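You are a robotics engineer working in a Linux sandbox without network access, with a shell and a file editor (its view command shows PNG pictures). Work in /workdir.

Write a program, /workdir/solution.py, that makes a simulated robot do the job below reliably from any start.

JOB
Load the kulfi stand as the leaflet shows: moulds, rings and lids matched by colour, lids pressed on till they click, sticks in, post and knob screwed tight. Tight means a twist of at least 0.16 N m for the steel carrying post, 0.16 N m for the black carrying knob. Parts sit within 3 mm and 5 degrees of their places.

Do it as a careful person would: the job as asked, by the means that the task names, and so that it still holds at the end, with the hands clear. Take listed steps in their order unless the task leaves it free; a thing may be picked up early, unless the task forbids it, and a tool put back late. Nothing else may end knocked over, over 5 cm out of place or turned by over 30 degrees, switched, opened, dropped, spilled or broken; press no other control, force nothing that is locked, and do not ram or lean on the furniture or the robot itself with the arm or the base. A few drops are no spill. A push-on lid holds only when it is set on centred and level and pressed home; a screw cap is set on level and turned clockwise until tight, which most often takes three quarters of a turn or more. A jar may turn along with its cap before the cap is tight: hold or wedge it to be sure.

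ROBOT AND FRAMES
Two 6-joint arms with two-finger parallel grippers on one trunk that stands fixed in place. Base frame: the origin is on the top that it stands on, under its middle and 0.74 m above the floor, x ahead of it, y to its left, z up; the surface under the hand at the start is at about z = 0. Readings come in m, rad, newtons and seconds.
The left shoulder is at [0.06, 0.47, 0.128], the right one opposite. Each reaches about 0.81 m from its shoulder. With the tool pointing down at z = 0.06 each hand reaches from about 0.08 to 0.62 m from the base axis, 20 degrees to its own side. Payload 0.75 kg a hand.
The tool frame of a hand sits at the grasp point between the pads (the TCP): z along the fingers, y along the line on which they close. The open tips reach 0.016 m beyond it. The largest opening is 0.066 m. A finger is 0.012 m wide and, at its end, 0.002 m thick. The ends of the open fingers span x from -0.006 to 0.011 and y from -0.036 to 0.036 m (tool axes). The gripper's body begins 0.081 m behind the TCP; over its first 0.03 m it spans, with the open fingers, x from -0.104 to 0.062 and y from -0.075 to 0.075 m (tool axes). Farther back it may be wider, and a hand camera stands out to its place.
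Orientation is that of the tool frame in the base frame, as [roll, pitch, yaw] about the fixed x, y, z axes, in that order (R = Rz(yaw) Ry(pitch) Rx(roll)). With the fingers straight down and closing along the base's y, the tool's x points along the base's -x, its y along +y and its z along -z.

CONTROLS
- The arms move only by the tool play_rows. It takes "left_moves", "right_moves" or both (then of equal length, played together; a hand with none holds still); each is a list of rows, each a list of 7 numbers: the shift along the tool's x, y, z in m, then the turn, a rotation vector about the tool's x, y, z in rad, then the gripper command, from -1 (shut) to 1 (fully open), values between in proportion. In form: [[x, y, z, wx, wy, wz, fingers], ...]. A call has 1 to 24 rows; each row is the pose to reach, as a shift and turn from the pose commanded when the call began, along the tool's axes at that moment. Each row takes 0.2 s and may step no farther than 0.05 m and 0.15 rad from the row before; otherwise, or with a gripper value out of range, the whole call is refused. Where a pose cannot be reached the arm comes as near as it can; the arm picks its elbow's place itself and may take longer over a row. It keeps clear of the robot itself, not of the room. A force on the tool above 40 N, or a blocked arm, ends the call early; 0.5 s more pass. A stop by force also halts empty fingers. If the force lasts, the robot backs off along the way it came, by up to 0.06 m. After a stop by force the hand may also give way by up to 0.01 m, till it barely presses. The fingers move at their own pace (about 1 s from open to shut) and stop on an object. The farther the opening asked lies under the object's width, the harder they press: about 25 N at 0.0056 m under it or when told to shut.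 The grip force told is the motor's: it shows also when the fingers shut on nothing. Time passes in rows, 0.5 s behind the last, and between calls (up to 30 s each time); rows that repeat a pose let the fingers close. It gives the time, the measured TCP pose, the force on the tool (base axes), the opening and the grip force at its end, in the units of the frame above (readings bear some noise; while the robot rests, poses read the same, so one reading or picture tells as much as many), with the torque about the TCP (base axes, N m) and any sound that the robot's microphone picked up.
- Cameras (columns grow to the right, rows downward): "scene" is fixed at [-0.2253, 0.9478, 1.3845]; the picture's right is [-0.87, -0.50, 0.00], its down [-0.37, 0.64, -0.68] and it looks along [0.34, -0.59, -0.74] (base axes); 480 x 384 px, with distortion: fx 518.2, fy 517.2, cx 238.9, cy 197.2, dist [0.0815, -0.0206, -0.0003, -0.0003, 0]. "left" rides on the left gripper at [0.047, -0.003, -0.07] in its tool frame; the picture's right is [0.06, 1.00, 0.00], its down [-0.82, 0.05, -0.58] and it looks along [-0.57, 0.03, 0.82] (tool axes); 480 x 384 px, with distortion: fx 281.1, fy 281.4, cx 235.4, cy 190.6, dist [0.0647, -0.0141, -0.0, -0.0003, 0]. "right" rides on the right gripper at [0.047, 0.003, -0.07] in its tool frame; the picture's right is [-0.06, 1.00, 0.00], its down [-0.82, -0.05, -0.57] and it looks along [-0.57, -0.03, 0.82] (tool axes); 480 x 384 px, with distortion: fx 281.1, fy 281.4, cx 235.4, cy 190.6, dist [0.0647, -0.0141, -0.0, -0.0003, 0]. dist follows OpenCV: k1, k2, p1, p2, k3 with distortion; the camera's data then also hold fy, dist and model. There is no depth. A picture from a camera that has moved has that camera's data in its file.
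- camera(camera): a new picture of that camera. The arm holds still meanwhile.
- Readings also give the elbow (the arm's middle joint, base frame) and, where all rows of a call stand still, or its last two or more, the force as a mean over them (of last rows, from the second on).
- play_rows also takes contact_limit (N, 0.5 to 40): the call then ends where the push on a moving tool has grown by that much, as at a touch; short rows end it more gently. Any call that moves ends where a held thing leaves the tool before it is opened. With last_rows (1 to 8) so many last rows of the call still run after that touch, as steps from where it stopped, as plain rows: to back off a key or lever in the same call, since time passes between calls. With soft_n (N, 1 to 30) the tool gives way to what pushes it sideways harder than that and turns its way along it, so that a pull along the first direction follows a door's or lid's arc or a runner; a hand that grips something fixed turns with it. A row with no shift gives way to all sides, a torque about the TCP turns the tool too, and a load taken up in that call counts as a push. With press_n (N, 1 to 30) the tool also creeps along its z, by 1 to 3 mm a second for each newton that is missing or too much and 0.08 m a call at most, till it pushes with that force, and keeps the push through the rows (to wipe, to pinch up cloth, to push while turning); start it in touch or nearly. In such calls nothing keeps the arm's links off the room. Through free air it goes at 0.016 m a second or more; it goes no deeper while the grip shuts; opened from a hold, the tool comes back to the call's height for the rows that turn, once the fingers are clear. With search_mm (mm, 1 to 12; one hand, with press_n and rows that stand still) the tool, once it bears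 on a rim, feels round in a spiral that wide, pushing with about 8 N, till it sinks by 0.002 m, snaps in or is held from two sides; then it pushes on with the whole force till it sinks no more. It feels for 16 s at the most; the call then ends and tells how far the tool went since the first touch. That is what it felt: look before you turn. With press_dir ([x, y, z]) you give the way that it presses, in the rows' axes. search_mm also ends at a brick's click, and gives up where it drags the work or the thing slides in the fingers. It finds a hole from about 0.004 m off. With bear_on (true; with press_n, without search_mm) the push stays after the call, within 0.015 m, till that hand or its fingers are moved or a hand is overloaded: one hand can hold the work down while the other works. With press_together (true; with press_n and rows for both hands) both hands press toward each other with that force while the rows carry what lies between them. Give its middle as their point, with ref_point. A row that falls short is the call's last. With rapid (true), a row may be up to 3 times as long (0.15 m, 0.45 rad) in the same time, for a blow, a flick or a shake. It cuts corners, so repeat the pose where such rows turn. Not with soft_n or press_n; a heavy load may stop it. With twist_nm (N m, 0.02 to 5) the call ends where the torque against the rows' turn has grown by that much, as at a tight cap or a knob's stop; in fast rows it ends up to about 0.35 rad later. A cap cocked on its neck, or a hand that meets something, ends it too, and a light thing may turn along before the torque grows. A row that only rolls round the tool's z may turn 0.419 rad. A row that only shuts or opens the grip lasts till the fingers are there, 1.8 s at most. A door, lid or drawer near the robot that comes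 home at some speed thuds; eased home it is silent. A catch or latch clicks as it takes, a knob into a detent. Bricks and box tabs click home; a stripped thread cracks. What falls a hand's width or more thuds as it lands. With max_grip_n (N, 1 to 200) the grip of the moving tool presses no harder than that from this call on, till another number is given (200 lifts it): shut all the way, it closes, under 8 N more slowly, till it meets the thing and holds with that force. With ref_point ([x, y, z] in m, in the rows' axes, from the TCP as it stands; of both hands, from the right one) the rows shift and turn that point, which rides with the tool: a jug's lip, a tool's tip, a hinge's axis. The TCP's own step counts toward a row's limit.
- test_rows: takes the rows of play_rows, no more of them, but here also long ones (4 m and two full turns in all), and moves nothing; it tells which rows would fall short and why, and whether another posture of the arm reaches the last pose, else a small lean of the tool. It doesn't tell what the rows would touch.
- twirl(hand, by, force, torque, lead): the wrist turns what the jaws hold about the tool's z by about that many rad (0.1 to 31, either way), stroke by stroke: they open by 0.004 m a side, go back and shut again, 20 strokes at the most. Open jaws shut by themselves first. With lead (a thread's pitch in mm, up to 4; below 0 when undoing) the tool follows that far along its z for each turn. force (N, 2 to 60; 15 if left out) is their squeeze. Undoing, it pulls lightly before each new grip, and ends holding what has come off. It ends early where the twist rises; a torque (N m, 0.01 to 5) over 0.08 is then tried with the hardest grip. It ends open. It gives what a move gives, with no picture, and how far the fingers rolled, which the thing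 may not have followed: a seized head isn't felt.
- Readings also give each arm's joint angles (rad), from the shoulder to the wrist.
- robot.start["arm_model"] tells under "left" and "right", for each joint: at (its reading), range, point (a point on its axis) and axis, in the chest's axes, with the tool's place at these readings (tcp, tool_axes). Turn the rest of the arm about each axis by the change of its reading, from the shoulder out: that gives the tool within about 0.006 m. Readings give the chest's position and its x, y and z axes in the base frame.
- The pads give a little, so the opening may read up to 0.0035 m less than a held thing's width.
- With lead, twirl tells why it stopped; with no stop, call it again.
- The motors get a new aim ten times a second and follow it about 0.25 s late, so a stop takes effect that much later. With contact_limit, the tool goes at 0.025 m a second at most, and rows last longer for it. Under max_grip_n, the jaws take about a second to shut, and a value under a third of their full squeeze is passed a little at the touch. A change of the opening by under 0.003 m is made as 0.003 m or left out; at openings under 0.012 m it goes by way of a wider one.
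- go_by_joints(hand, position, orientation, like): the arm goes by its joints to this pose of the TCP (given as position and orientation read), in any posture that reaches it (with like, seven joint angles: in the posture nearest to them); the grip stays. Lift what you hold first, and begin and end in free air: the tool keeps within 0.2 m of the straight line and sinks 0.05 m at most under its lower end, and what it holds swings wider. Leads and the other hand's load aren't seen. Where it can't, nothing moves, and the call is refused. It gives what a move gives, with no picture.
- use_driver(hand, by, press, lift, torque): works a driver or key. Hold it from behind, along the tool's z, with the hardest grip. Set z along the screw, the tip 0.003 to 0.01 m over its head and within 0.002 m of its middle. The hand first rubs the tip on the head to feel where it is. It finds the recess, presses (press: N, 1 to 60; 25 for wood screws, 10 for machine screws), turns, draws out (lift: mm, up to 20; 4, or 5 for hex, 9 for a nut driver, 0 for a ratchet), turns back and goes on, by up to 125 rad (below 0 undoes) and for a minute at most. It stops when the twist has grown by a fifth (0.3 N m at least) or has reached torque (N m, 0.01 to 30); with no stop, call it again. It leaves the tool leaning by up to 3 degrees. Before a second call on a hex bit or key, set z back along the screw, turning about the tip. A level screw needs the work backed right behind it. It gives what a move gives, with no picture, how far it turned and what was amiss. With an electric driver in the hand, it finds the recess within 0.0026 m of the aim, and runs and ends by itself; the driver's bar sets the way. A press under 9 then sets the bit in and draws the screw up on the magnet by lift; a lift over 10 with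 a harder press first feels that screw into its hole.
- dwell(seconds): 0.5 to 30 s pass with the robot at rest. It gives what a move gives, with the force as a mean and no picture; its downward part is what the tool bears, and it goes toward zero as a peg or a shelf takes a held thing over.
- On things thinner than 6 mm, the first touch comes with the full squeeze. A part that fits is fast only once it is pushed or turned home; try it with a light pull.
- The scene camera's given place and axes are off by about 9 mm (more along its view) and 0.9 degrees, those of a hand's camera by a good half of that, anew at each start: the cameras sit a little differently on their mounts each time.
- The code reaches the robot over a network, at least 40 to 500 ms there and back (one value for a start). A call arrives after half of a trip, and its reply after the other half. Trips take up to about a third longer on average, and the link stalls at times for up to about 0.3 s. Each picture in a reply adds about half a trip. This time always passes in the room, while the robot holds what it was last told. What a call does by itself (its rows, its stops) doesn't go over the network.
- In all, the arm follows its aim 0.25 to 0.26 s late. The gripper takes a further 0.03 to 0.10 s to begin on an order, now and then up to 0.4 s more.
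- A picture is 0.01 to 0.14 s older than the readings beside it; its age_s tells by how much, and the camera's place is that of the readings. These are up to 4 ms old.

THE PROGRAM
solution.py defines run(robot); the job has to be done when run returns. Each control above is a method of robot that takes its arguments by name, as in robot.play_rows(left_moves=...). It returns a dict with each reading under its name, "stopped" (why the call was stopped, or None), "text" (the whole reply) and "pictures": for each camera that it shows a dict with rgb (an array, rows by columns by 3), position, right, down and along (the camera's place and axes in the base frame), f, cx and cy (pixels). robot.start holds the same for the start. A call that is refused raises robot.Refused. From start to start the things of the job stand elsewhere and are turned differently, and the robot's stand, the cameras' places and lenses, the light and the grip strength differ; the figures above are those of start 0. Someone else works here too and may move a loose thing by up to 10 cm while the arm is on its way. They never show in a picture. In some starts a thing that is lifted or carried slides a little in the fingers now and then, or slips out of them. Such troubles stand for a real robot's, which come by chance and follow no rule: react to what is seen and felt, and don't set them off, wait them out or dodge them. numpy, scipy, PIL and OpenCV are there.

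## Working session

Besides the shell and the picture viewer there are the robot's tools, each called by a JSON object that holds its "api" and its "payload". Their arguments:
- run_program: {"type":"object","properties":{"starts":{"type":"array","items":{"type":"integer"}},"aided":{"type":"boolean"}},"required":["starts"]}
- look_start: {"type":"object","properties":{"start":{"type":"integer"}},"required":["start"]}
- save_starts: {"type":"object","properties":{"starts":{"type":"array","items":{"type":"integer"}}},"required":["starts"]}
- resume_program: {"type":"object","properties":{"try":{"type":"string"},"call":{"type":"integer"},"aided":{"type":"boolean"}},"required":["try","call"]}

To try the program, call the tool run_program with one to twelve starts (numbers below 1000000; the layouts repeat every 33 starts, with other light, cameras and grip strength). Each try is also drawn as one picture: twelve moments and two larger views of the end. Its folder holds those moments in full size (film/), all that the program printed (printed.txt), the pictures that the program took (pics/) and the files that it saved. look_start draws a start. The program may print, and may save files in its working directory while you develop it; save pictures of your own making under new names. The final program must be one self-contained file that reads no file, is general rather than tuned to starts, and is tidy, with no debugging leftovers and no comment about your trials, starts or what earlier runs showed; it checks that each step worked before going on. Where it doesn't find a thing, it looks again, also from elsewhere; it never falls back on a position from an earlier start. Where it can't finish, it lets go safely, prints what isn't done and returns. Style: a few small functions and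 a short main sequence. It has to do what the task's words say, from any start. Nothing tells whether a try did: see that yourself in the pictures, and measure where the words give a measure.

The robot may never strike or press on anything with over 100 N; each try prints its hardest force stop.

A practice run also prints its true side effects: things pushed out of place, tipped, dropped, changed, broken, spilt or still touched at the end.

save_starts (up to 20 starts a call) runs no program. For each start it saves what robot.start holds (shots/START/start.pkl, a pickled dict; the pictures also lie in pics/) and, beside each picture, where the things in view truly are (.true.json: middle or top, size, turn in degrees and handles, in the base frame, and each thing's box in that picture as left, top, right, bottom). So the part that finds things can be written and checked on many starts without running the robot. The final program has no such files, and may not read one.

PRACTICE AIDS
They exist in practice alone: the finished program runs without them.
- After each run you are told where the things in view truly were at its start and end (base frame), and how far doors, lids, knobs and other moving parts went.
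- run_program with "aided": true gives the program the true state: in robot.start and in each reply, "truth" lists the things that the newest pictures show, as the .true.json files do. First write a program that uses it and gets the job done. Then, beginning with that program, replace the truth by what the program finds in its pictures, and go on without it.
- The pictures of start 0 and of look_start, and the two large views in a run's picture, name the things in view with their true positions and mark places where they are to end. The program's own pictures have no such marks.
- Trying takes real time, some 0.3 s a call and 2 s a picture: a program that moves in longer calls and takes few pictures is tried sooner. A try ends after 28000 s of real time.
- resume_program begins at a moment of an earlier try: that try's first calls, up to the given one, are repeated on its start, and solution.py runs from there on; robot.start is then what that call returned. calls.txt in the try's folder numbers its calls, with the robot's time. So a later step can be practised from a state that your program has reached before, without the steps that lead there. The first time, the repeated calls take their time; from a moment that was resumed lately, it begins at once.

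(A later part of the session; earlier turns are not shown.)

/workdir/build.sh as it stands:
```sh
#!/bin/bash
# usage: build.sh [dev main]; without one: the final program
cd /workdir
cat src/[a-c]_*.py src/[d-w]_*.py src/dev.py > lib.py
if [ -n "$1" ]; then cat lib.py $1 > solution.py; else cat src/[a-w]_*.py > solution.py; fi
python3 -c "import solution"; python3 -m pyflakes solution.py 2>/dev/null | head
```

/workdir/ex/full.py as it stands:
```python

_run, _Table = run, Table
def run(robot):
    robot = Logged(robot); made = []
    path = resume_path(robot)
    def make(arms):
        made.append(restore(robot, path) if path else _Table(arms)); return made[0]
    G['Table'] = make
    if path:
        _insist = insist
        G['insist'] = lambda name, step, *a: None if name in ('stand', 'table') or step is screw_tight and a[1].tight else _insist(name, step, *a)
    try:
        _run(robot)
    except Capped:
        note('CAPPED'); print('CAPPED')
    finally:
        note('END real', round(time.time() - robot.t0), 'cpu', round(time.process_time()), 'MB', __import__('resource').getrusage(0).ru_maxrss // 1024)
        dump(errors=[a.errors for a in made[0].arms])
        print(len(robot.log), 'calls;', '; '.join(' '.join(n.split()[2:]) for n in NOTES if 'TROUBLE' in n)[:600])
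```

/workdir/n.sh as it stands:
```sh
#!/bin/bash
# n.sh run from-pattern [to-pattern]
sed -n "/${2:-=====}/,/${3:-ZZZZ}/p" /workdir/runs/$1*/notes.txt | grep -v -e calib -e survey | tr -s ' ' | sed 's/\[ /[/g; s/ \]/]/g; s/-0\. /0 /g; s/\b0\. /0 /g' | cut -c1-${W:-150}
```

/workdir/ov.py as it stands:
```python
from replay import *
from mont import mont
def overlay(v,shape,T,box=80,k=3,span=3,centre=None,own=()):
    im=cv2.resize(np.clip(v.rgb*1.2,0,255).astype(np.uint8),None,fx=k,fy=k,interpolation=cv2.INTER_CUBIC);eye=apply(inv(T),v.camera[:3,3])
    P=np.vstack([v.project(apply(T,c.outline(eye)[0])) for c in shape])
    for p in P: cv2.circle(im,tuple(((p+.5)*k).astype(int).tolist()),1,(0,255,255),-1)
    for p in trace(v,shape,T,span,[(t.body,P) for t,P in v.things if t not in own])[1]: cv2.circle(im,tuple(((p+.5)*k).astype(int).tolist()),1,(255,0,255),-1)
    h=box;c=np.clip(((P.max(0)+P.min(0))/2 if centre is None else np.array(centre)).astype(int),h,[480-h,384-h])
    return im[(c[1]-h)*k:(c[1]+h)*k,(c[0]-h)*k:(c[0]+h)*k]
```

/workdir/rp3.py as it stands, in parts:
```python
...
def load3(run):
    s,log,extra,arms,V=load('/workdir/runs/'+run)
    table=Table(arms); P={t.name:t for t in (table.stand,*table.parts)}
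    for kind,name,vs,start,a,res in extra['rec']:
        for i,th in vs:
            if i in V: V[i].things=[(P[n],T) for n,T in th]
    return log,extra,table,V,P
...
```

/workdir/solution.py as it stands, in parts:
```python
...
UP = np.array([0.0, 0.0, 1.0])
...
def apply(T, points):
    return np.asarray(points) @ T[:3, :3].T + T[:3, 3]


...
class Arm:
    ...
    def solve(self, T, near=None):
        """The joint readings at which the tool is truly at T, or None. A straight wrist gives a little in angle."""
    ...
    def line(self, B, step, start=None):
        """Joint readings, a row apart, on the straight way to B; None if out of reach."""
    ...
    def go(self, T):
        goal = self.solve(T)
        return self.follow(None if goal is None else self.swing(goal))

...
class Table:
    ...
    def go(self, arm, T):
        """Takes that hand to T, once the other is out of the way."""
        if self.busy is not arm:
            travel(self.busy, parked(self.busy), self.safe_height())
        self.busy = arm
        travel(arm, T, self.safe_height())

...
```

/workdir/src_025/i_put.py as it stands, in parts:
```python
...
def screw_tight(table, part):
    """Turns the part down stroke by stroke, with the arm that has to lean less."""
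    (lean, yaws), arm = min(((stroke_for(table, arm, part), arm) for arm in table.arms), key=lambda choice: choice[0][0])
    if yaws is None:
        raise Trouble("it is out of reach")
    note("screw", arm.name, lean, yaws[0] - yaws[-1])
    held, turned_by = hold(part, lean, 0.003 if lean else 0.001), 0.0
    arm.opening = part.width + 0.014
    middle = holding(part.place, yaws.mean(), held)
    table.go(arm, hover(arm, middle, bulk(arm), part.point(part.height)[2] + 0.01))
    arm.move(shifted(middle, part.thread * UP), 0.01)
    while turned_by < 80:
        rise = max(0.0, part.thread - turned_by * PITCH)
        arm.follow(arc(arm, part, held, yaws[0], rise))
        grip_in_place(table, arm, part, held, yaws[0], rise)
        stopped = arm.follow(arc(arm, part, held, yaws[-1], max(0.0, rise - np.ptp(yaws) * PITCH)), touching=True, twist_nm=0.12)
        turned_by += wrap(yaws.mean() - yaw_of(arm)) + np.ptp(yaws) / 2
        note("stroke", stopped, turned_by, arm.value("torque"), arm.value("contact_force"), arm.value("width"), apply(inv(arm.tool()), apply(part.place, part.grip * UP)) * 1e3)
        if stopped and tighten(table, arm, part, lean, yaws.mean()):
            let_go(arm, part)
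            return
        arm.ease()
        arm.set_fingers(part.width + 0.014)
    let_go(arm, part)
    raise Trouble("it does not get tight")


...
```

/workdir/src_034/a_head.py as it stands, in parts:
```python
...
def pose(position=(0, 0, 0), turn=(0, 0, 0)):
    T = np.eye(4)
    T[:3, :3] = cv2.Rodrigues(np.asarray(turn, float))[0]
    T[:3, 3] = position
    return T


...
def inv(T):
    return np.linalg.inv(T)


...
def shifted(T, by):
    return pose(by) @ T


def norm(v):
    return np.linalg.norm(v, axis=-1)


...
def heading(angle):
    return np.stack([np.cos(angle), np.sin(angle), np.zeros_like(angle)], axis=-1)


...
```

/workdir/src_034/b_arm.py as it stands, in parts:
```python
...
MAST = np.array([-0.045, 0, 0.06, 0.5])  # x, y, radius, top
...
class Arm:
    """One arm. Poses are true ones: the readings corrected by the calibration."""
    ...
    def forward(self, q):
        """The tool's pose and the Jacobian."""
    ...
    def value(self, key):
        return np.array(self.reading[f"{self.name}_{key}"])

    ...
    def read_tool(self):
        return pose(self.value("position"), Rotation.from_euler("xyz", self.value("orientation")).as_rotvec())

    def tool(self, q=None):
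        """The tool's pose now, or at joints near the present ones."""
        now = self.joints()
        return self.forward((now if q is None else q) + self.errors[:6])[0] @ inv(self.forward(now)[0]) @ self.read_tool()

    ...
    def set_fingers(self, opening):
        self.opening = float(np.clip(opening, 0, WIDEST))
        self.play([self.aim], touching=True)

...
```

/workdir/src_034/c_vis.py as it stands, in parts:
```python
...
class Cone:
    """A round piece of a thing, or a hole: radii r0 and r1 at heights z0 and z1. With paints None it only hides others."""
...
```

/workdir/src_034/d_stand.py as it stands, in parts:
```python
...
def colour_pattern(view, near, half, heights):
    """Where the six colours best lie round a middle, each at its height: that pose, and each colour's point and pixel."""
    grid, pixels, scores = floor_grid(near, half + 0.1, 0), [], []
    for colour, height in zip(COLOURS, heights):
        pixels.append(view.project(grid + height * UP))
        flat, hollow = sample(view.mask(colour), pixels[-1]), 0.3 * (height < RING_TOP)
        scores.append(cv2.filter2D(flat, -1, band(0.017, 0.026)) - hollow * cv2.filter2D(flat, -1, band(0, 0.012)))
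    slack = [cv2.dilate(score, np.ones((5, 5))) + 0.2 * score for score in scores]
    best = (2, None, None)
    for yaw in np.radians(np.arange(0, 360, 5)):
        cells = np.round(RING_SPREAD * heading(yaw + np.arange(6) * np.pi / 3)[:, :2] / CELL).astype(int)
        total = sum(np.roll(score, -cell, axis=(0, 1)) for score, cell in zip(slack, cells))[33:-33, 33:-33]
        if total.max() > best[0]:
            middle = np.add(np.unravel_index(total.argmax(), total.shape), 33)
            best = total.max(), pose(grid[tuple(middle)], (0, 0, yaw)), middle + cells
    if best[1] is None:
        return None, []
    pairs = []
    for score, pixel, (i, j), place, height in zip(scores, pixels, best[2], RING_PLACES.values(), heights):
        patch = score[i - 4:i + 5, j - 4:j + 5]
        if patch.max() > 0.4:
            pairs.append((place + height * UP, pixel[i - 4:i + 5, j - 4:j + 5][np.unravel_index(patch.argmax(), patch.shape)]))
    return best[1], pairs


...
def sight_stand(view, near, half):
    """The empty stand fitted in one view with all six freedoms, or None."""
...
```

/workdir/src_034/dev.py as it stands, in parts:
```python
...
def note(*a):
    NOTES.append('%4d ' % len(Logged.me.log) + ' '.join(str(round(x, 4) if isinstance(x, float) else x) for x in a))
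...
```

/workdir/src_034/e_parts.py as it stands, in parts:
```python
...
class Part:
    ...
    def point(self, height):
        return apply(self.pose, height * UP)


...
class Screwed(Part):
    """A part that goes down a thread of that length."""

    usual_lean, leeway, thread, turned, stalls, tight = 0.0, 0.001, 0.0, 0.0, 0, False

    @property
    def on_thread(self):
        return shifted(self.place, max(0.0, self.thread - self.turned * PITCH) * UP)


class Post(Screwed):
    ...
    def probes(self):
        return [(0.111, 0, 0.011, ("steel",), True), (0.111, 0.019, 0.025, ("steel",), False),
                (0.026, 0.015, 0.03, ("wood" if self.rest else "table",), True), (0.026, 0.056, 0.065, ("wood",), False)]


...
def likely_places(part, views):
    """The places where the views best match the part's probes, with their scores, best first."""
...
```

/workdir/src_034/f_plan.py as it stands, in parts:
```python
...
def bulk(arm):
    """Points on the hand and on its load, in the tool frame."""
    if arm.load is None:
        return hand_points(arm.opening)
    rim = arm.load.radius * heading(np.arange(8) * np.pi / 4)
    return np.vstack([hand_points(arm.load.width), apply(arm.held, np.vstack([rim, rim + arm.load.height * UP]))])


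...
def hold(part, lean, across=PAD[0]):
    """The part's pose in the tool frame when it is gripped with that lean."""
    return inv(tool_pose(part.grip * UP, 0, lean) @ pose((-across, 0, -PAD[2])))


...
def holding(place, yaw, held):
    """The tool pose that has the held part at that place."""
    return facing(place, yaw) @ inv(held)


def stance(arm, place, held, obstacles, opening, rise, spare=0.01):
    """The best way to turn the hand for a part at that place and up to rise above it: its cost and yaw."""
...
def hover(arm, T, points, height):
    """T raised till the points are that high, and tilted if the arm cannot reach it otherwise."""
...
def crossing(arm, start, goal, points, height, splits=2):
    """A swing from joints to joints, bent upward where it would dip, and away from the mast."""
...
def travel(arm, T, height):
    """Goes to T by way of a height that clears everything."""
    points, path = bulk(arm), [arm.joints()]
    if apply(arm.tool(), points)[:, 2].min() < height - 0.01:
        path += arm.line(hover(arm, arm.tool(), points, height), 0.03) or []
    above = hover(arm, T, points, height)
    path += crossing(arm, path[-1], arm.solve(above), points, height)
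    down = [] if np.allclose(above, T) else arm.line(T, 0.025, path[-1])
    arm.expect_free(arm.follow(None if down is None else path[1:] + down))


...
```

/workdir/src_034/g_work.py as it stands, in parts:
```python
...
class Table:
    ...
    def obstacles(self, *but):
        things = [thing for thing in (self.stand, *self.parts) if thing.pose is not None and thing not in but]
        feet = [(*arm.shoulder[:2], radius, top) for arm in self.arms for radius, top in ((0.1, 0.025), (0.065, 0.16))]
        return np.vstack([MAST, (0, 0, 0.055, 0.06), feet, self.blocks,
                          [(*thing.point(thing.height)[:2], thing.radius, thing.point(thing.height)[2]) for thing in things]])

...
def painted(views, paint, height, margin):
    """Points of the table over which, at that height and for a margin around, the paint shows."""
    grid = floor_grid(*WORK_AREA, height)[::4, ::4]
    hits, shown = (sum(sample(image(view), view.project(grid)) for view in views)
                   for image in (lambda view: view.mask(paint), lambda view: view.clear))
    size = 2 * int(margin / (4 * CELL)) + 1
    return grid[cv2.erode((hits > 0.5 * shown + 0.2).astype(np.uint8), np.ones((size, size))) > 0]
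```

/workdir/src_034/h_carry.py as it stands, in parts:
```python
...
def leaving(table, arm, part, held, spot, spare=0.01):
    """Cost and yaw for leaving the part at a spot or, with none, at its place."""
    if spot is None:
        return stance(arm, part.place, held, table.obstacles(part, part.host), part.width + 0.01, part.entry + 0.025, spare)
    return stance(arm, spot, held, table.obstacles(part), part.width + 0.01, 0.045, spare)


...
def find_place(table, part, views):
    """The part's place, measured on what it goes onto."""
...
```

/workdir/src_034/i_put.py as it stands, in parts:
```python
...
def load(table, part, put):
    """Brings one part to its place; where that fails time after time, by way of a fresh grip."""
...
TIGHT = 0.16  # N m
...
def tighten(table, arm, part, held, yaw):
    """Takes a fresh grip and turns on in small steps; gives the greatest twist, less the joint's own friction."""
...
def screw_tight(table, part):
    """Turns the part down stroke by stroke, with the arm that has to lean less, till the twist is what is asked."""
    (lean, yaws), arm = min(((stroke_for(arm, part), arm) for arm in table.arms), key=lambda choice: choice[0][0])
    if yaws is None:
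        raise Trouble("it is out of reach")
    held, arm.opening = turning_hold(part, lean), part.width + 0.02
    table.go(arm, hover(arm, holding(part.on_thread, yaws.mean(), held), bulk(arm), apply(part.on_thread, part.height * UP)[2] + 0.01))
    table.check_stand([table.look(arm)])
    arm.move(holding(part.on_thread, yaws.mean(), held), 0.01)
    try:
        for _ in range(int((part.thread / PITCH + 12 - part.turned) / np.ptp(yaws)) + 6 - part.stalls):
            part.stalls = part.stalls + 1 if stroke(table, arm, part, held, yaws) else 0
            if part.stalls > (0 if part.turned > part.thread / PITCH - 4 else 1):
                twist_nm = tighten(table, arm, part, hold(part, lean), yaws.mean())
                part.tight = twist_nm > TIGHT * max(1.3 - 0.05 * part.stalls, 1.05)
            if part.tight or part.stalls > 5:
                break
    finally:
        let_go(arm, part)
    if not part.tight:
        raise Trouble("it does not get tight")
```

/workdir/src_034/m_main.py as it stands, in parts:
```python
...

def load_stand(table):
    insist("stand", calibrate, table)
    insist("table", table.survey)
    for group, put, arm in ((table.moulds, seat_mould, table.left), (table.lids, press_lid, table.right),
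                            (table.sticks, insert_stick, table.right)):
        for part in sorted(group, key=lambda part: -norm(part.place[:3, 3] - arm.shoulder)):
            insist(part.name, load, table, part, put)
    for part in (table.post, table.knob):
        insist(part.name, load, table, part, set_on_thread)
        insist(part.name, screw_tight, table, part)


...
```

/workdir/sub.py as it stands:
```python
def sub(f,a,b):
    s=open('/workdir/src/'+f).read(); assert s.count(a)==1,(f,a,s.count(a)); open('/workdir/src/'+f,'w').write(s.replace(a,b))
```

```bash
cd /workdir; python3 - <<'E'
from sub import sub
sub('f_plan.py', '''    above = hover(arm, T, points, height)
    path += crossing(arm, path[-1], arm.solve(above), points, height)
    down = [] if np.allclose(above, T) else arm.line(T, 0.025, path[-1])''', '''    high = hover(arm, T, points, height)
    path += crossing(arm, path[-1], arm.solve(high), points, height)
    down = [] if np.allclose(high, T) else arm.line(T, 0.025, path[-1])''')
sub('e_parts.py', '''    usual_lean, leeway, thread, turned, stalls, tight = 0.0, 0.001, 0.0, 0.0, 0, False
''', '''    usual_lean, leeway, thread = 0.0, 0.001, 0.0
    turned, stalls = 0.0, 0  # rad it has been turned; strokes in a row that got stiff
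    torque, tight = 0.0, False
''')
sub('i_put.py', '''                twist_nm = tighten(table, arm, part, hold(part, lean), yaws.mean())
                part.tight = twist_nm > TIGHT''', '''                part.torque = tighten(table, arm, part, hold(part, lean), yaws.mean())
                part.tight = part.torque > TIGHT''')
sub('i_put.py', '''    table.go(arm, hover(arm, holding(part.on_thread, yaws.mean(), held), bulk(arm), apply(part.on_thread, part.height * UP)[2] + 0.01))
''', '''    top = apply(part.on_thread, part.height * UP)[2]
    table.go(arm, hover(arm, holding(part.on_thread, yaws.mean(), held), bulk(arm), top + 0.01))
''')
sub('m_main.py', '''        load_stand(table)
    except''', '''        load_stand(table)
        print(f"The stand is loaded. Twist on the post: {table.post.torque:.2f} N m, on the knob: {table.knob.torque:.2f} N m.")
    except''')
E
./build.sh; python3 - <<'E'
import ast,re,collections
s=open('/workdir/solution.py').read(); t=ast.parse(s)
names=collections.Counter(re.findall(r'\w+',s))
for n in ast.walk(t):
    if isinstance(n,(ast.FunctionDef,ast.ClassDef)) and names[n.name]<2: print('unused',n.name)
    if isinstance(n,ast.Name) and isinstance(n.ctx,ast.Store) and names[n.id]<2: print('unused var',n.id,n.lineno)
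    if isinstance(n,ast.Attribute) and isinstance(n.ctx,ast.Store) and names[n.attr]<2: print('unused attr',n.attr,n.lineno)
    if isinstance(n,ast.FunctionDef):
        body=ast.unparse(ast.Module(n.body,[]))
        for a in n.args.args:
            if a.arg!='self' and not re.search(r'\b%s\b'%a.arg,body): print('unused arg',n.name,a.arg)
        if n.end_lineno-n.lineno>24: print('long',n.name,n.end_lineno-n.lineno)
L=s.split('\n'); print(len(L),'lines; >125:',sum(len(l)>125 for l in L),'>130',sum(len(l)>130 for l in L))
for i,l in enumerate(L):
    if len(l)>125: print(i+1,len(l),l.strip()[:60])
    if l.startswith('# -----'): print(i+1,[L[i-3][:10],L[i-2],L[i-1],L[i+1]], l[60:])
E
```

```text
long adjust 26
unused arg set_on_thread table
unused run
1582 lines; >125: 15 >130 5
33 ['    """A p', '', '', ''] ------ poses (4 x 4 matrices)
83 ['    return', '', '', ''] ------ the arms
93 140 HAND_CORNERS = list(itertools.product((-0.104, -0.02, 0.07),
117 126 self.clockwise = np.r_[np.zeros(5), np.sign(self.axes[5] @ s
231 128 rows = max(8 * norm(moves[:, :3]).max() / 0.036, 8 * norm(mo
333 ['        re', '', '', ''] ------ pictures and outlines
353 126 FINGER_OUTLINE = np.array([(10, -1.2, 15), (-3, -1.2, 15), (
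426 132 """Where the paints end (with none, the sharpest edge) along
543 ['        sh', '        self.share, self.score = self.count / max(1, shown), 1.5 * self.count - 0.5 * shown', '', ''] ------ the stand and the calibration
590 127 pairs.append((place + height * UP, pixel[i - 4:i + 5, j - 4:
717 ['    table.', '', '', ''] ------ the parts and how to find them
736 127 usual_lean, easy_lean = 0.2, 0.4  # rad that the fingers lik
871 ['    return', '', '', ''] ------ room for the hand
960 129 return crossing(arm, start, middle, points, height, splits -
986 ['    raise ', '', '', ''] ------ the table and what stands on it
988 137 SWEEPS = ((0.17, (1.8, 1.1, 0.45, -0.15)), (0.36, (0.0, 0.6,
1009 126 [(*thing.point(thing.height)[:2], thing.radius, thing.point(
1045 132 places = [place for place, _ in likely_places(group[0], view
1049 139 self.bare = np.vstack([painted(views, "table", 0, 0.04), *(p
1057 129 if len(chosen) < 8 and room[index] > part.radius + 0.03 and 
1064 126 shape = stand.shape + [Cone(cone.paints, cone.z0, cone.r0, c
1109 ['    return', '', '', ''] ------ taking and carrying
1315 ['    return', '', '', ''] ------ putting the parts in place
1430 ['        ra', '', '', ''] ------ screwing
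1536 ['        ra', '', '', ''] ------ the job
1576 128 print(f"The stand is loaded. Twist on the post: {table.post.
```

```bash
cd /workdir; grep -nE '.{121,}' src/[a-c]_*.py src/[d-w]_*.py | sed 's/^src\///'
```

```text
b_arm.py:5:FRICTION = np.array([[4.7, 0, 5, 4, 3, 7], [0, 26, 12, 0, 18, 0]]) * 1e-3  # rad a joint trails its aim; more per m of lever
b_arm.py:12:HAND_CORNERS = list(itertools.product((-0.104, -0.02, 0.07), (-0.075, 0, 0.075), (-0.081, -0.14))) + [(0, -0.036, 0.016), (0, 0.036, 0.016)]
b_arm.py:36:        self.clockwise = np.r_[np.zeros(5), np.sign(self.axes[5] @ self.rest_tool[:3, 2])]  # the joints that roll the tool so
b_arm.py:107:        return self.forward((now if q is None else q) + self.errors[:6])[0] @ inv(self.forward(now)[0]) @ self.read_tool()
b_arm.py:114:        """Sends joint aims as rows; tells why the arm was stopped, if it was. In free air, learns where its aim lies."""
b_arm.py:150:        rows = max(8 * norm(moves[:, :3]).max() / 0.036, 8 * norm(moves[:, 3:]).max() / 0.11, np.abs(goal - start).max() / 0.15)
c_vis.py:22:FINGER_OUTLINE = np.array([(10, -1.2, 15), (-3, -1.2, 15), (-25, -1, -60), (-25, 100, -60), (3, 100, 15), (3, 32, 15)]) * 1e-3
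c_vis.py:95:        """Where the paints end (with none, the sharpest edge) along each normal, to a fraction of a pixel; and which were found."""
c_vis.py:118:    """A round piece of a thing, or a hole: radii r0 and r1 at heights z0 and z1. With paints None it only hides others."""
c_vis.py:163:    """Pairs the shape's outline with edges in the picture: model points, edge pixels, normals, and how many should show."""
d_stand.py:29:    """Where the six colours best lie round a middle, each at its height: that pose, and each colour's point and pixel."""
d_stand.py:49:            pairs.append((place + height * UP, pixel[i - 4:i + 5, j - 4:j + 5][np.unravel_index(patch.argmax(), patch.shape)]))
e_parts.py:22:    usual_lean, easy_lean = 0.2, 0.4  # rad that the fingers like to lean as they hold it, and up to which the camera sees well
e_parts.py:92:        shaft, handle = [(0, 0.4), (3.3, 2.7), (51.6, 2.7)], [(51.7, 7.6), (54, 7.6), (54.1, 6.6), (85.1, 6.6), (89, 4.5)]
e_parts.py:126:                (0.026, 0.015, 0.03, ("wood" if self.rest else "table",), True), (0.026, 0.056, 0.065, ("wood",), False)]
f_plan.py:92:        return crossing(arm, start, middle, points, height, splits - 1) + crossing(arm, middle, goal, points, height, splits - 1)
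g_work.py:5:SWEEPS = ((0.17, (1.8, 1.1, 0.45, -0.15)), (0.36, (0.0, 0.6, 1.2, 1.7)), (0.54, (1.35, 0.85, 0.35)))  # from a shoulder: radius, bearings
g_work.py:26:                          [(*thing.point(thing.height)[:2], thing.radius, thing.point(thing.height)[2]) for thing in things]])
g_work.py:43:        things = [(thing, view.tool @ arm.held if thing is arm.load else thing.pose) for thing in (self.stand, *self.parts)]
g_work.py:62:            places = [place for place, _ in likely_places(group[0], views) if norm(place - self.stand.point(0)) > self.stand.radius]
g_work.py:66:        self.bare = np.vstack([painted(views, "table", 0, 0.04), *(part.point(0) * [1, 1, 0] for part in loose if part.found is not None)])
g_work.py:74:            if len(chosen) < 8 and room[index] > part.radius + 0.03 and all(norm(spots[index] - spot) > 0.06 for spot in chosen):
g_work.py:81:        shape = stand.shape + [Cone(cone.paints, cone.z0, cone.r0, cone.z1, cone.r1, at=apply(inv(stand.pose), part.point(0)))
h_carry.py:6:NUDGES = [(0, 0)] * 2 + [(size, sixths * np.pi / 3) for size in (1, 1.8) for sixths in (0, 3, 1, 4, 2, 5)]  # after each miss
h_carry.py:7:SLIDES = np.array([(-3, 0, 0), (3, 0, 0), (0, 0, 5), (0, 0, -6), (0, 0, -12), (-3, 0, 4), (3, 0, -8), (0, 0, -20)]) * 1e-3
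h_carry.py:44:        return stance(arm, part.place, held, table.obstacles(part, part.host), part.width + 0.01, part.entry + 0.025, spare)
h_carry.py:199:    T = holding(shifted(find_place(table, part, [first, view]), size * part.leeway * heading(yaw + turn)), yaw, arm.held)
i_put.py:136:        path.append(arm.solve(holding(shifted(first, -share * drop * UP), start + share * (yaw - start), held), path[-1]))
m_main.py:43:        print(f"The stand is loaded. Twist on the post: {table.post.torque:.2f} N m, on the knob: {table.knob.torque:.2f} N m.")
```

```bash
cd /workdir; python3 - <<'E'
from sub import sub
sub('b_arm.py','''FRICTION = np.array([[4.7, 0, 5, 4, 3, 7], [0, 26, 12, 0, 18, 0]]) * 1e-3  # rad a joint trails its aim; more per m of lever''',
'''FRICTION = np.array([[4.7, 0, 5, 4, 3, 7],  # rad that a joint trails its aim
                     [0, 26, 12, 0, 18, 0]]) * 1e-3  # and how much more per m of lever''')
sub('b_arm.py','''HAND_CORNERS = list(itertools.product((-0.104, -0.02, 0.07), (-0.075, 0, 0.075), (-0.081, -0.14))) + [(0, -0.036, 0.016), (0, 0.036, 0.016)]''',
'''HAND_CORNERS = [*itertools.product((-0.104, -0.02, 0.07), (-0.075, 0, 0.075), (-0.081, -0.14)),
                (0, -0.036, 0.016), (0, 0.036, 0.016)]''')
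sub('b_arm.py','''  # the joints that roll the tool so''','''  # in joint angles''')
sub('b_arm.py','''        return self.forward((now if q is None else q) + self.errors[:6])[0] @ inv(self.forward(now)[0]) @ self.read_tool()''',
'''        modelled = self.forward((now if q is None else q) + self.errors[:6])[0]
        return modelled @ inv(self.forward(now)[0]) @ self.read_tool()''')
sub('b_arm.py','''tells why the arm was stopped, if it was. In free air, learns where its aim lies."""''','''tells why the arm was stopped, if it was. In free air, learns where it aims."""''')
sub('b_arm.py','''        rows = max(8 * norm(moves[:, :3]).max() / 0.036, 8 * norm(moves[:, 3:]).max() / 0.11, np.abs(goal - start).max() / 0.15)''',
'''        shift, turn = 8 * norm(moves[:, :3]).max(), 8 * norm(moves[:, 3:]).max()
        rows = max(shift / 0.036, turn / 0.11, np.abs(goal - start).max() / 0.15)''')
sub('c_vis.py','''FINGER_OUTLINE = np.array([(10, -1.2, 15), (-3, -1.2, 15), (-25, -1, -60), (-25, 100, -60), (3, 100, 15), (3, 32, 15)]) * 1e-3''',
'''FINGER_OUTLINE = np.array([(10, -1.2, 15), (-3, -1.2, 15), (-25, -1, -60),
                           (-25, 100, -60), (3, 100, 15), (3, 32, 15)]) * 1e-3''')
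sub('c_vis.py','''along each normal, to a fraction of a pixel; and which were found."""''','''along each normal; and which were found."""''')
sub('c_vis.py','''"""A round piece of a thing, or a hole: radii r0 and r1 at heights z0 and z1. With paints None it only hides others."""''',
'''"""A round piece or hole with radii r0 and r1 at heights z0 and z1. With paints None it only hides others."""''')
sub('c_vis.py','''"""Pairs the shape's outline with edges in the picture: model points, edge pixels, normals, and how many should show."""''',
'''"""Pairs the outline with edges in the picture: model points, edge pixels, normals, and how many should show."""''')
sub('d_stand.py','''"""Where the six colours best lie round a middle, each at its height: that pose, and each colour's point and pixel."""''',
'''"""The pose at which the six colours best lie in a circle, each at its height; each colour's point and pixel."""''')
sub('d_stand.py','''        patch = score[i - 4:i + 5, j - 4:j + 5]
        if patch.max() > 0.4:
            pairs.append((place + height * UP, pixel[i - 4:i + 5, j - 4:j + 5][np.unravel_index(patch.argmax(), patch.shape)]))''',
'''        patch = np.s_[i - 4:i + 5, j - 4:j + 5]
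        if score[patch].max() > 0.4:
            pairs.append((place + height * UP, pixel[patch].reshape(-1, 2)[score[patch].argmax()]))''')
sub('e_parts.py','''# rad that the fingers like to lean as they hold it, and up to which the camera sees well''','''# rad that the fingers best lean on it, and up to which the camera sees well''')
sub('e_parts.py','''        shaft, handle = [(0, 0.4), (3.3, 2.7), (51.6, 2.7)], [(51.7, 7.6), (54, 7.6), (54.1, 6.6), (85.1, 6.6), (89, 4.5)]''',
'''        shaft = [(0, 0.4), (3.3, 2.7), (51.6, 2.7)]
        handle = [(51.7, 7.6), (54, 7.6), (54.1, 6.6), (85.1, 6.6), (89, 4.5)]''')
sub('e_parts.py','''        return [(0.111, 0, 0.011, ("steel",), True), (0.111, 0.019, 0.025, ("steel",), False),
                (0.026, 0.015, 0.03, ("wood" if self.rest else "table",), True), (0.026, 0.056, 0.065, ("wood",), False)]''',
'''        ground = "wood" if self.rest else "table"
        return [(0.111, 0, 0.011, ("steel",), True), (0.111, 0.019, 0.025, ("steel",), False),
                (0.026, 0.015, 0.03, (ground,), True), (0.026, 0.056, 0.065, ("wood",), False)]''')
sub('f_plan.py','''        return crossing(arm, start, middle, points, height, splits - 1) + crossing(arm, middle, goal, points, height, splits - 1)''',
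'''        return (crossing(arm, start, middle, points, height, splits - 1)
                + crossing(arm, middle, goal, points, height, splits - 1))''')
sub('g_work.py','''SWEEPS = ((0.17, (1.8, 1.1, 0.45, -0.15)), (0.36, (0.0, 0.6, 1.2, 1.7)), (0.54, (1.35, 0.85, 0.35)))  # from a shoulder: radius, bearings''',
'''SWEEPS = ((0.17, (1.8, 1.1, 0.45, -0.15)),  # where each arm looks: distance and bearings from its shoulder
          (0.36, (0.0, 0.6, 1.2, 1.7)),
          (0.54, (1.35, 0.85, 0.35)))''')
sub('g_work.py','''        things = [thing for thing in (self.stand, *self.parts) if thing.pose is not None and thing not in but]
        feet = [(*arm.shoulder[:2], radius, top) for arm in self.arms for radius, top in ((0.1, 0.025), (0.065, 0.16))]
        return np.vstack([MAST, (0, 0, 0.055, 0.06), feet, self.blocks,
                          [(*thing.point(thing.height)[:2], thing.radius, thing.point(thing.height)[2]) for thing in things]])''',
'''        """Upright cylinders (x, y, radius, top) round everything but these things."""
        things = [np.insert(thing.point(thing.height), 2, thing.radius)
                  for thing in (self.stand, *self.parts) if thing.pose is not None and thing not in but]
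        feet = [(*arm.shoulder[:2], radius, top) for arm in self.arms for radius, top in ((0.1, 0.025), (0.065, 0.16))]
        return np.vstack([MAST, (0, 0, 0.055, 0.06), feet, self.blocks, things])''')
sub('g_work.py','''        things = [(thing, view.tool @ arm.held if thing is arm.load else thing.pose) for thing in (self.stand, *self.parts)]''',
'''        things = [(thing, view.tool @ arm.held if thing is arm.load else thing.pose)
                  for thing in (self.stand, *self.parts)]''')
sub('g_work.py','''            places = [place for place, _ in likely_places(group[0], views) if norm(place - self.stand.point(0)) > self.stand.radius]''',
'''            places = [place for place, _ in likely_places(group[0], views)
                      if norm(place - self.stand.point(0)) > self.stand.radius]''')
sub('g_work.py','''        self.bare = np.vstack([painted(views, "table", 0, 0.04), *(part.point(0) * [1, 1, 0] for part in loose if part.found is not None)])''',
'''        taken = [part.point(0) * [1, 1, 0] for part in loose if part.found is not None]
        self.bare = np.vstack([painted(views, "table", 0, 0.04), *taken])''')
sub('g_work.py','''            if len(chosen) < 8 and room[index] > part.radius + 0.03 and all(norm(spots[index] - spot) > 0.06 for spot in chosen):''',
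'''            wanted = len(chosen) < 8 and room[index] > part.radius + 0.03
            if wanted and all(norm(spots[index] - spot) > 0.06 for spot in chosen):''')
sub('g_work.py','''        shape = stand.shape + [Cone(cone.paints, cone.z0, cone.r0, cone.z1, cone.r1, at=apply(inv(stand.pose), part.point(0)))
                               for part in loaded for cone in part.shape if not cone.hole]''',
'''        shape = stand.shape + [Cone(c.paints, c.z0, c.r0, c.z1, c.r1, at=apply(inv(stand.pose), part.point(0)))
                               for part in loaded for c in part.shape if not c.hole]''')
sub('h_carry.py','''NUDGES = [(0, 0)] * 2 + [(size, sixths * np.pi / 3) for size in (1, 1.8) for sixths in (0, 3, 1, 4, 2, 5)]  # after each miss
SLIDES = np.array([(-3, 0, 0), (3, 0, 0), (0, 0, 5), (0, 0, -6), (0, 0, -12), (-3, 0, 4), (3, 0, -8), (0, 0, -20)]) * 1e-3''',
'''NUDGES = [(0, 0)] * 2 + [(size, sixths * np.pi / 3)  # how the aim shifts after each miss
                         for size in (1, 1.8) for sixths in (0, 3, 1, 4, 2, 5)]
SLIDES = np.array([(-3, 0, 0), (3, 0, 0), (0, 0, 5), (0, 0, -6),  # where a part may have got to in the fingers
                   (0, 0, -12), (-3, 0, 4), (3, 0, -8), (0, 0, -20)]) * 1e-3''')
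sub('h_carry.py','''    if spot is None:
        return stance(arm, part.place, held, table.obstacles(part, part.host), part.width + 0.01, part.entry + 0.025, spare)
    return stance(arm, spot, held, table.obstacles(part), part.width + 0.01, 0.045, spare)''',
'''    opening = part.width + 0.01
    if spot is None:
        return stance(arm, part.place, held, table.obstacles(part, part.host), opening, part.entry + 0.025, spare)
    return stance(arm, spot, held, table.obstacles(part), opening, 0.045, spare)''')
sub('h_carry.py','''    T = holding(shifted(find_place(table, part, [first, view]), size * part.leeway * heading(yaw + turn)), yaw, arm.held)''',
'''    place = shifted(find_place(table, part, [first, view]), size * part.leeway * heading(yaw + turn))
    T = holding(place, yaw, arm.held)''')
sub('i_put.py','''        path.append(arm.solve(holding(shifted(first, -share * drop * UP), start + share * (yaw - start), held), path[-1]))''',
'''        T = holding(shifted(first, -share * drop * UP), start + share * (yaw - start), held)
        path.append(arm.solve(T, path[-1]))''')
sub('m_main.py','''print(f"The stand is loaded. Twist on the post: {table.post.torque:.2f} N m, on the knob: {table.knob.torque:.2f} N m.")''',
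'''print(f"Done. Twist on the post: {table.post.torque:.2f} N m, on the knob: {table.knob.torque:.2f} N m.")''')
E
sed -i '1i\\' src/d_stand.py; head -4 src/d_stand.py; grep -nE '.{121,}' src/[a-c]_*.py src/[d-w]_*.py; ./build.sh ex/full.py; python3 mock.py 5 16 2>&1 | tail -4; cat rp3.py | head -60
```

```text
# ---------------------------------------------------------------- the stand and the calibration

Done. Twist on the post: 0.30 N m, on the knob: 0.30 N m.
5 473 calls 3088 rows 17s [0.0, 0.1, 0.0, 0.2] grL l 0.20 c0.0
Done. Twist on the post: 0.30 N m, on the knob: 0.29 N m.
16 686 calls 4180 rows 22s [0.45, 0.15, 0.55, 0.25] orM l 0.20 c1.0 >0.12,-0.02 | orM r 0.20 c0.0 | blM r 0.20 c0.0 | grL l 0.25 c0.1 | reS r 0.55 c1.7 | puS r 0.55 c1.7 | poP l -0.00 c1.4 >0.22,0.01 | poP r 0.25 c0.4 | knK l -0.00 c1.5 >0.14,-0.04 | knK r 0.30 c0.5
from ov import *
def load3(run):
    s,log,extra,arms,V=load('/workdir/runs/'+run)
    table=Table(arms); P={t.name:t for t in (table.stand,*table.parts)}
    for kind,name,vs,start,a,res in extra['rec']:
        for i,th in vs:
            if i in V: V[i].things=[(P[n],T) for n,T in th]
    return log,extra,table,V,P
def crop(v,point,h=60,k=4,gain=1.3):
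    im=cv2.resize(np.clip(v.lens['rgb']*gain,0,255).astype(np.uint8),None,fx=k,fy=k,interpolation=cv2.INTER_CUBIC)
    c=np.clip(v.project(np.array(point)).astype(int),h,[480-h,384-h])
    return im[(c[1]-h)*k:(c[1]+h)*k,(c[0]-h)*k:(c[0]+h)*k]
```

```bash
cd /workdir; W=190 ./n.sh 033_start299 "CHECKPOINT Post" "nowhere" | head -24; sed -n '538,552p' runs/033_start299/calls.txt | cut -c1-200; python3 - <<'E'
from rp3 import *
log,extra,table,V,P=load3('035_start299')
for i in sorted(V)[:4]:
    f=sight_stand(V[i],(0.33,0),0.2); print(i, f and (f.count, f.pose[:3,3]))
for i in range(540,550): 
    pass
import pickle
s,log,extra=pickle.load(open('runs/033_start299/log.pkl','rb'))
for i in range(540,550):
    fn,k,r=log[i]; print(i+1,fn,r.get('clock'),r.get('left_position'),r.get('left_width'),r.get('left_finger_force'),r.get('stopped'))
E
```

```text
 537 CHECKPOINT Post
 537 ===== post clock None real 1067 cpu 106
 537 plan post 0.0 left lean -0.0 turn -0.0 None
 540 measure post 44 0.92 [-0.3 0 1.4 0 0 -0.] [0.3097 0.486 0.0059]
 542 measure post 46 0.96 [0.1 0.5 0.2 0 0 -0.] [0.3099 0.4865 0.0061]
 544 settle take [0.4 -0.2 1.1]
 545 grip 0.0251 21.6
 548 TROUBLE it has left the fingers
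 548 ===== post clock None real 1082 cpu 106
 548 plan post 0.0 left lean -0.0 turn -0.0 None
 550 measure post 0 0.0 [0 0 0 0 0 0.] [0.3099 0.4865 0.0061]
 596 plan post 1.375 right lean 0.25 turn -0.0 [0.16 -0.018]
 599 measure post 0 0.0 [0 0 0 0 0 0.] [0.529 -0.105 0.0045]
 599 plan post 1.375 right lean 0.25 turn -0.0 [0.16 -0.018]
 601 measure post 0 0.0 [0 0 0 0 0 0.] [0.529 -0.105 0.0045]
 647 plan post 1.3 right lean 0.2 turn -0.0 [0.16 -0.018]
 650 measure post 0 0.0 [0 0 0 0 0 0.] [0.508 -0.108 0.0045]
 695 plan post 1.3 right lean 0.2 turn -0.0 [0.148 -0.018]
 698 measure post 5 0.1 [2.1 -3. -0.4 0 0 0.] [0.5401 -0.132 0.0041]
 698 TROUBLE it is nowhere to be seen within reach
538 951.2 s play_rows
539 953.1 s play_rows
540 953.5 s camera
541 955.2 s play_rows
542 955.5 s camera
543 957.2 s play_rows
544 959.0 s play_rows
545 960.4 s play_rows
546 962.1 s play_rows
547 967.7 s play_rows
548 968.0 s camera
549 972.6 s play_rows
550 972.9 s camera
551 975.0 s play_rows
552 979.9 s play_rows
3 (433, array([0.3472, 0.0548, 0.    ]))
5 (429, array([ 0.3474,  0.0555, -0.0002]))
7 (400, array([0.3476, 0.055 , 0.    ]))
9 (424, array([0.3482, 0.0556, 0.0004]))
541 play_rows 955.2 [0.3102, 0.4876, 0.1662] 0.0456 0.0 None
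542 camera None None None None None
543 play_rows 957.2 [0.3101, 0.4867, 0.1326] 0.0456 0.0 None
544 play_rows 959.0 [0.3103, 0.4877, 0.108] 0.0456 0.0 None
545 play_rows 960.4 [0.3102, 0.4885, 0.1067] 0.0251 21.6 None
546 play_rows 962.1 [0.3083, 0.4889, 0.131] 0.0262 0.4 None
547 play_rows 967.7 [0.3404, 0.0701, 0.2703] 0.0068 21.6 None
548 camera None None None None None
549 play_rows 972.6 [0.3174, 0.4928, 0.187] 0.0456 0.1 None
550 camera None None None None None
```

{"api": "resume_program", "payload": {"try": "033_start299", "call": 537}}

```text
start 299: the program crashed; ended at 946 s after 0 calls; force stops 0; side effects: none; picture: runs/036_start299/film.png
truly, at the start (base frame, m): kulfi stand middle [0.343, 0.055, 0.034], turned 0.0 degrees; red kulfi mould middle [0.417, 0.229, 0.054], turned -98.0 degrees; kulfi stick middle [0.462, -0.106, 0.051], turned -102.0 degrees; yellow kulfi mould middle [0.232, 0.382, 0.048], turned -167.0 degrees; kulfi stick middle [0.451, -0.16, 0.051], turned -102.0 degrees; green kulfi mould middle [0.491, 0.217, 0.054], turned -98.0 degrees; kulfi stick middle [0.44, -0.214, 0.051], turned -102.0 degrees; blue kulfi mould middle [0.218, 0.24, 0.048], turned -105.0 degrees; kulfi stick middle [0.52, -0.119, 0.051], turned -102.0 degrees; orange kulfi mould middle [0.25, 0.309, 0.048], turned -152.0 degrees; kulfi stick middle [0.509, -0.172, 0.051], turned -102.0 degrees; purple kulfi mould middle [0.503, 0.297, 0.054], turned -98.0 degrees; kulfi stick middle [0.498, -0.226, 0.051], turned -102.0 degrees; red mould lid middle [0.268, -0.226, 0.007], turned -60.0 degrees; green mould lid middle [0.17, -0.092, 0.007], turned 168.0 degrees; blue mould lid middle [0.406, -0.319, 0.007], turned -104.0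 degrees
truly, at the end (base frame, m): kulfi stand middle [0.343, 0.055, 0.034], turned 0.0 degrees; red kulfi mould middle [0.411, 0.055, 0.056], turned -131.0 degrees; kulfi stick middle [0.276, 0.055, 0.101], turned -76.0 degrees; yellow kulfi mould middle [0.377, 0.115, 0.056], turned 171.0 degrees; kulfi stick middle [0.411, 0.055, 0.101], turned -87.0 degrees; green kulfi mould middle [0.309, 0.114, 0.056], turned -124.0 degrees; kulfi stick middle [0.378, 0.115, 0.101], turned -85.0 degrees; blue kulfi mould middle [0.276, 0.055, 0.056], turned -111.0 degrees; kulfi stick middle [0.31, -0.003, 0.101], turned -80.0 degrees; orange kulfi mould middle [0.31, -0.003, 0.056], turned -155.0 degrees; kulfi stick middle [0.377, -0.003, 0.101], turned -72.0 degrees; purple kulfi mould middle [0.377, -0.003, 0.056], turned -133.0 degrees; kulfi stick middle [0.309, 0.115, 0.101], turned -56.0 degrees; red mould lid middle [0.411, 0.055, 0.101], turned -70.0 degrees; yellow mould lid middle [0.377, 0.115, 0.101], turned -156.0 degrees; green mould lid middle [0.309, 0.114, 0.101], turned -168.0 degrees
Traceback (most recent call last):
  File "solution.py", line 1725, in run
    _run(robot)
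    ~~~~^^^^^^^
  File "solution.py", line 1594, in run
    table = Table([Arm(robot, name) for name in ("left", "right")])
                   ~~~^^^^^^^^^^^^^
  File "solution.py", line 120, in __init__
    self.mount = inv(self.read_tool()) @ camera_pose(robot.start["pictures"][name])
                                                     ~~~~~~~~~~~~~~~~~~~~~~~^^^^^^
KeyError: 'left'

During handling of the above exception, another exception occurred:

Traceback (most recent call last):
  File "solution.py", line 1730, in run
    dump(errors=[a.errors for a in made[0].arms])
                                   ~~~~^^^
IndexError: list index out of range
```

```bash
cd /workdir; python3 - <<'E'
p='ex/full.py'; s=open(p).read()
s=s.replace("    if path:\n        _insist","    if path:\n        robot.start = pickle.load(open(path, 'rb'))['start']\n        _insist")
open(p,'w').write(s)
E
./build.sh ex/full.py
```

```text
(no output)
```

{"api": "resume_program", "payload": {"try": "033_start299", "call": 537}}

```text
start 299: the program crashed; ended at 946 s after 0 calls; force stops 0; side effects: none; picture: runs/037_start299/film.png
truly, at the start (base frame, m): kulfi stand middle [0.343, 0.055, 0.034], turned 0.0 degrees; red kulfi mould middle [0.417, 0.229, 0.054], turned -98.0 degrees; kulfi stick middle [0.462, -0.106, 0.051], turned -102.0 degrees; yellow kulfi mould middle [0.232, 0.382, 0.048], turned -167.0 degrees; kulfi stick middle [0.451, -0.16, 0.051], turned -102.0 degrees; green kulfi mould middle [0.491, 0.217, 0.054], turned -98.0 degrees; kulfi stick middle [0.44, -0.214, 0.051], turned -102.0 degrees; blue kulfi mould middle [0.218, 0.24, 0.048], turned -105.0 degrees; kulfi stick middle [0.52, -0.119, 0.051], turned -102.0 degrees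; orange kulfi mould middle [0.25, 0.309, 0.048], turned -152.0 degrees; kulfi stick middle [0.509, -0.172, 0.051], turned -102.0 degrees; purple kulfi mould middle [0.503, 0.297, 0.054], turned -98.0 degrees; kulfi stick middle [0.498, -0.226, 0.051], turned -102.0 degrees; red mould lid middle [0.268, -0.226, 0.007], turned -60.0 degrees; green mould lid middle [0.17, -0.092, 0.007], turned 168.0 degrees; blue mould lid middle [0.406, -0.319, 0.007], turned -104.0 degrees
truly, at the end (base frame, m): kulfi stand middle [0.343, 0.055, 0.034], turned 0.0 degrees; red kulfi mould middle [0.411, 0.055, 0.056], turned -131.0 degrees; kulfi stick middle [0.276, 0.055, 0.101], turned -76.0 degrees; yellow kulfi mould middle [0.377, 0.115, 0.056], turned 171.0 degrees; kulfi stick middle [0.411, 0.055, 0.101], turned -87.0 degrees; green kulfi mould middle [0.309, 0.114, 0.056], turned -124.0 degrees; kulfi stick middle [0.378, 0.115, 0.101], turned -85.0 degrees; blue kulfi mould middle [0.276, 0.055, 0.056], turned -111.0 degrees; kulfi stick middle [0.31, -0.003, 0.101], turned -80.0 degrees; orange kulfi mould middle [0.31, -0.003, 0.056], turned -155.0 degrees; kulfi stick middle [0.377, -0.003, 0.101], turned -72.0 degrees; purple kulfi mould middle [0.377, -0.003, 0.056], turned -133.0 degrees; kulfi stick middle [0.309, 0.115, 0.101], turned -56.0 degrees; red mould lid middle [0.411, 0.055, 0.101], turned -70.0 degrees; yellow mould lid middle [0.377, 0.115, 0.101], turned -156.0 degrees; green mould lid middle [0.309, 0.114, 0.101], turned -168.0 degrees
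lution.py", line 1699, in restore
    table = Table(arms)
  File "solution.py", line 1719, in make
    made.append(restore(robot, path) if path else _Table(arms)); return made[0]
                ~~~~~~~^^^^^^^^^^^^^
  File "solution.py", line 1699, in restore
    table = Table(arms)
  File "solution.py", line 1719, in make
    made.append(restore(robot, path) if path else _Table(arms)); return made[0]
                ~~~~~~~^^^^^^^^^^^^^
  File "solution.py", line 1699, in restore
    table = Table(arms)
  File "solution.py", line 1719, in make
    made.append(restore(robot, path) if path else _Table(arms)); return made[0]
                ~~~~~~~^^^^^^^^^^^^^
  File "solution.py", line 1697, in restore
    arms = [Arm(robot, n) for n in ('left', 'right')]
            ~~~^^^^^^^^^^
  File "solution.py", line 122, in __init__
    self.aim = self.joints() - self.slack(self.joints())[0]
                               ~~~~~~~~~~^^^^^^^^^^^^^^^
  File "solution.py", line 155, in slack
    lever = self.forward(q)[1][2]
            ~~~~~~~~~~~~^^^
  File "solution.py", line 139, in forward
    return T, np.vstack([np.cross(axes, T[:3, 3] - np.array(points)).T, np.transpose(axes)])
                         ~~~~~~~~^^^^^^^^^^^^^^^^^^^^^^^^^^^^^^^^^^^
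    a = moveaxis(a, axisa, -1)
    source = normalize_axis_tuple(source, a.ndim, 'source')
    axis = tuple(normalize_axis_index(ax, ndim, argname) for ax in axis)
                ^^^^^^^^^^^^^^^^^^^^^^^^^^^^^^^^^^^^^^^^^^^^^^^^^^^^^^^^
RecursionError: maximum recursion depth exceeded

During handling of the above exception, another exception occurred:

Traceback (most recent call last):
  File "solution.py", line 1731, in run
    dump(errors=[a.errors for a in made[0].arms])
                                   ~~~~^^^
IndexError: list index out of range
```

```bash
cd /workdir; sed -i 's/    table = Table(arms)$/    table = _Table(arms)/' src/dev.py; ./build.sh ex/full.py; grep -n "_Table" solution.py
```

```text
1699:    table = _Table(arms)
1714:_run, _Table = run, Table
1719:        made.append(restore(robot, path) if path else _Table(arms)); return made[0]
```

{"api": "resume_program", "payload": {"try": "033_start299", "call": 537}}

```text
start 299: the program ran to its end; ended at 1481 s after 228 calls; force stops 0; side effects: none; picture: runs/038_start299/film.png
truly, at the start (base frame, m): kulfi stand middle [0.343, 0.055, 0.034], turned 0.0 degrees; red kulfi mould middle [0.417, 0.229, 0.054], turned -98.0 degrees; kulfi stick middle [0.462, -0.106, 0.051], turned -102.0 degrees; yellow kulfi mould middle [0.232, 0.382, 0.048], turned -167.0 degrees; kulfi stick middle [0.451, -0.16, 0.051], turned -102.0 degrees; green kulfi mould middle [0.491, 0.217, 0.054], turned -98.0 degrees; kulfi stick middle [0.44, -0.214, 0.051], turned -102.0 degrees; blue kulfi mould middle [0.218, 0.24, 0.048], turned -105.0 degrees; kulfi stick middle [0.52, -0.119, 0.051], turned -102.0 degrees; orange kulfi mould middle [0.25, 0.309, 0.048], turned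 -152.0 degrees; kulfi stick middle [0.509, -0.172, 0.051], turned -102.0 degrees; purple kulfi mould middle [0.503, 0.297, 0.054], turned -98.0 degrees; kulfi stick middle [0.498, -0.226, 0.051], turned -102.0 degrees; red mould lid middle [0.268, -0.226, 0.007], turned -60.0 degrees; green mould lid middle [0.17, -0.092, 0.007], turned 168.0 degrees; blue mould lid middle [0.406, -0.319, 0.007], turned -104.0 degrees
truly, at the end (base frame, m): kulfi stand middle [0.339, 0.056, 0.034], turned -2.0 degrees; red kulfi mould middle [0.407, 0.054, 0.056], turned -133.0 degrees; kulfi stick middle [0.272, 0.059, 0.101], turned -78.0 degrees; yellow kulfi mould middle [0.375, 0.115, 0.056], turned 169.0 degrees; kulfi stick middle [0.407, 0.054, 0.101], turned -89.0 degrees; green kulfi mould middle [0.307, 0.117, 0.056], turned -126.0 degrees; kulfi stick middle [0.376, 0.115, 0.101], turned -87.0 degrees; blue kulfi mould middle [0.272, 0.059, 0.056], turned -113.0 degrees; kulfi stick middle [0.304, 0.0, 0.101], turned -82.0 degrees; orange kulfi mould middle [0.304, -0.001, 0.056], turned -157.0 degrees; kulfi stick middle [0.371, -0.002, 0.101], turned -74.0 degrees; purple kulfi mould middle [0.371, -0.003, 0.056], turned -135.0 degrees; kulfi stick middle [0.307, 0.117, 0.101], turned -58.0 degrees; red mould lid middle [0.407, 0.054, 0.101], turned -72.0 degrees; yellow mould lid middle [0.375, 0.115, 0.101], turned -158.0 degrees; green mould lid middle [0.307, 0.117, 0.101], turned -169.0 degrees
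Done. Twist on the post: 0.25 N m, on the knob: 0.27 N m.
228 calls;
```

```bash
cd /workdir; W=170 ./n.sh 038_start299 "resume" "CHECKPOINT post_on" | head -30
```

```text
 0 resume (np.float64(0.0031705400188814506), '/workdir/runs/033_start299/cp_Post.pkl')
 0 CHECKPOINT Mould
 0 ===== purple mould clock 0 real 1 cpu 1
 0 ===== red mould clock 0 real 1 cpu 1
 0 ===== orange mould clock 0 real 1 cpu 1
 0 ===== yellow mould clock 0 real 1 cpu 1
 0 ===== blue mould clock 0 real 1 cpu 1
 0 ===== green mould clock 0 real 1 cpu 1
 0 CHECKPOINT Lid
 0 ===== yellow lid clock 0 real 1 cpu 1
 0 ===== green lid clock 0 real 1 cpu 1
 0 ===== red lid clock 0 real 1 cpu 1
 0 ===== blue lid clock 0 real 1 cpu 1
 0 ===== purple lid clock 0 real 1 cpu 1
 0 ===== orange lid clock 0 real 1 cpu 1
 0 CHECKPOINT Stick
 0 ===== yellow mould's stick clock 0 real 1 cpu 1
 0 ===== green mould's stick clock 0 real 1 cpu 1
 0 ===== red mould's stick clock 0 real 1 cpu 1
 0 ===== blue mould's stick clock 0 real 1 cpu 1
 0 ===== purple mould's stick clock 0 real 1 cpu 1
 0 ===== orange mould's stick clock 0 real 1 cpu 1
 0 CHECKPOINT Post
 0 ===== post clock 0 real 1 cpu 1
 0 plan post 0.0 left lean -0.0 turn -0.0 None
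 3 measure post 45 0.94 [-0.2 0.2 1.1 0 0 0.] [0.3098 0.4862 0.0056]
 5 measure post 45 0.94 [-0.1 0.2 0.5 0 0 0.] [0.3097 0.4864 0.006]
 7 settle take [0.6 1.2 0.7]
 8 grip 0.0251 22.1
 11 in hand post 10 55 0.82 [-0.2 0.4 1.9 -14.5 4.4 0.] w 0.0251
```

```bash
cd /workdir; cp ex/full.py ex/slide.py; cat >> ex/slide.py <<'E'

_move = Arm.move
def move(arm, T, *a, **k):
    if isinstance(arm.load, Post) and not hasattr(arm, 'slid'):
        arm.slid = True
        arm.set_fingers(0.034); _move(arm, shifted(arm.tool(), 0.021 * UP), 0.012); arm.set_fingers(0)
        note('EMULATED SLIDE', arm.value('width'))
    return _move(arm, T, *a, **k)
Arm.move = move
E
./build.sh ex/slide.py
```

```text
(no output)
```

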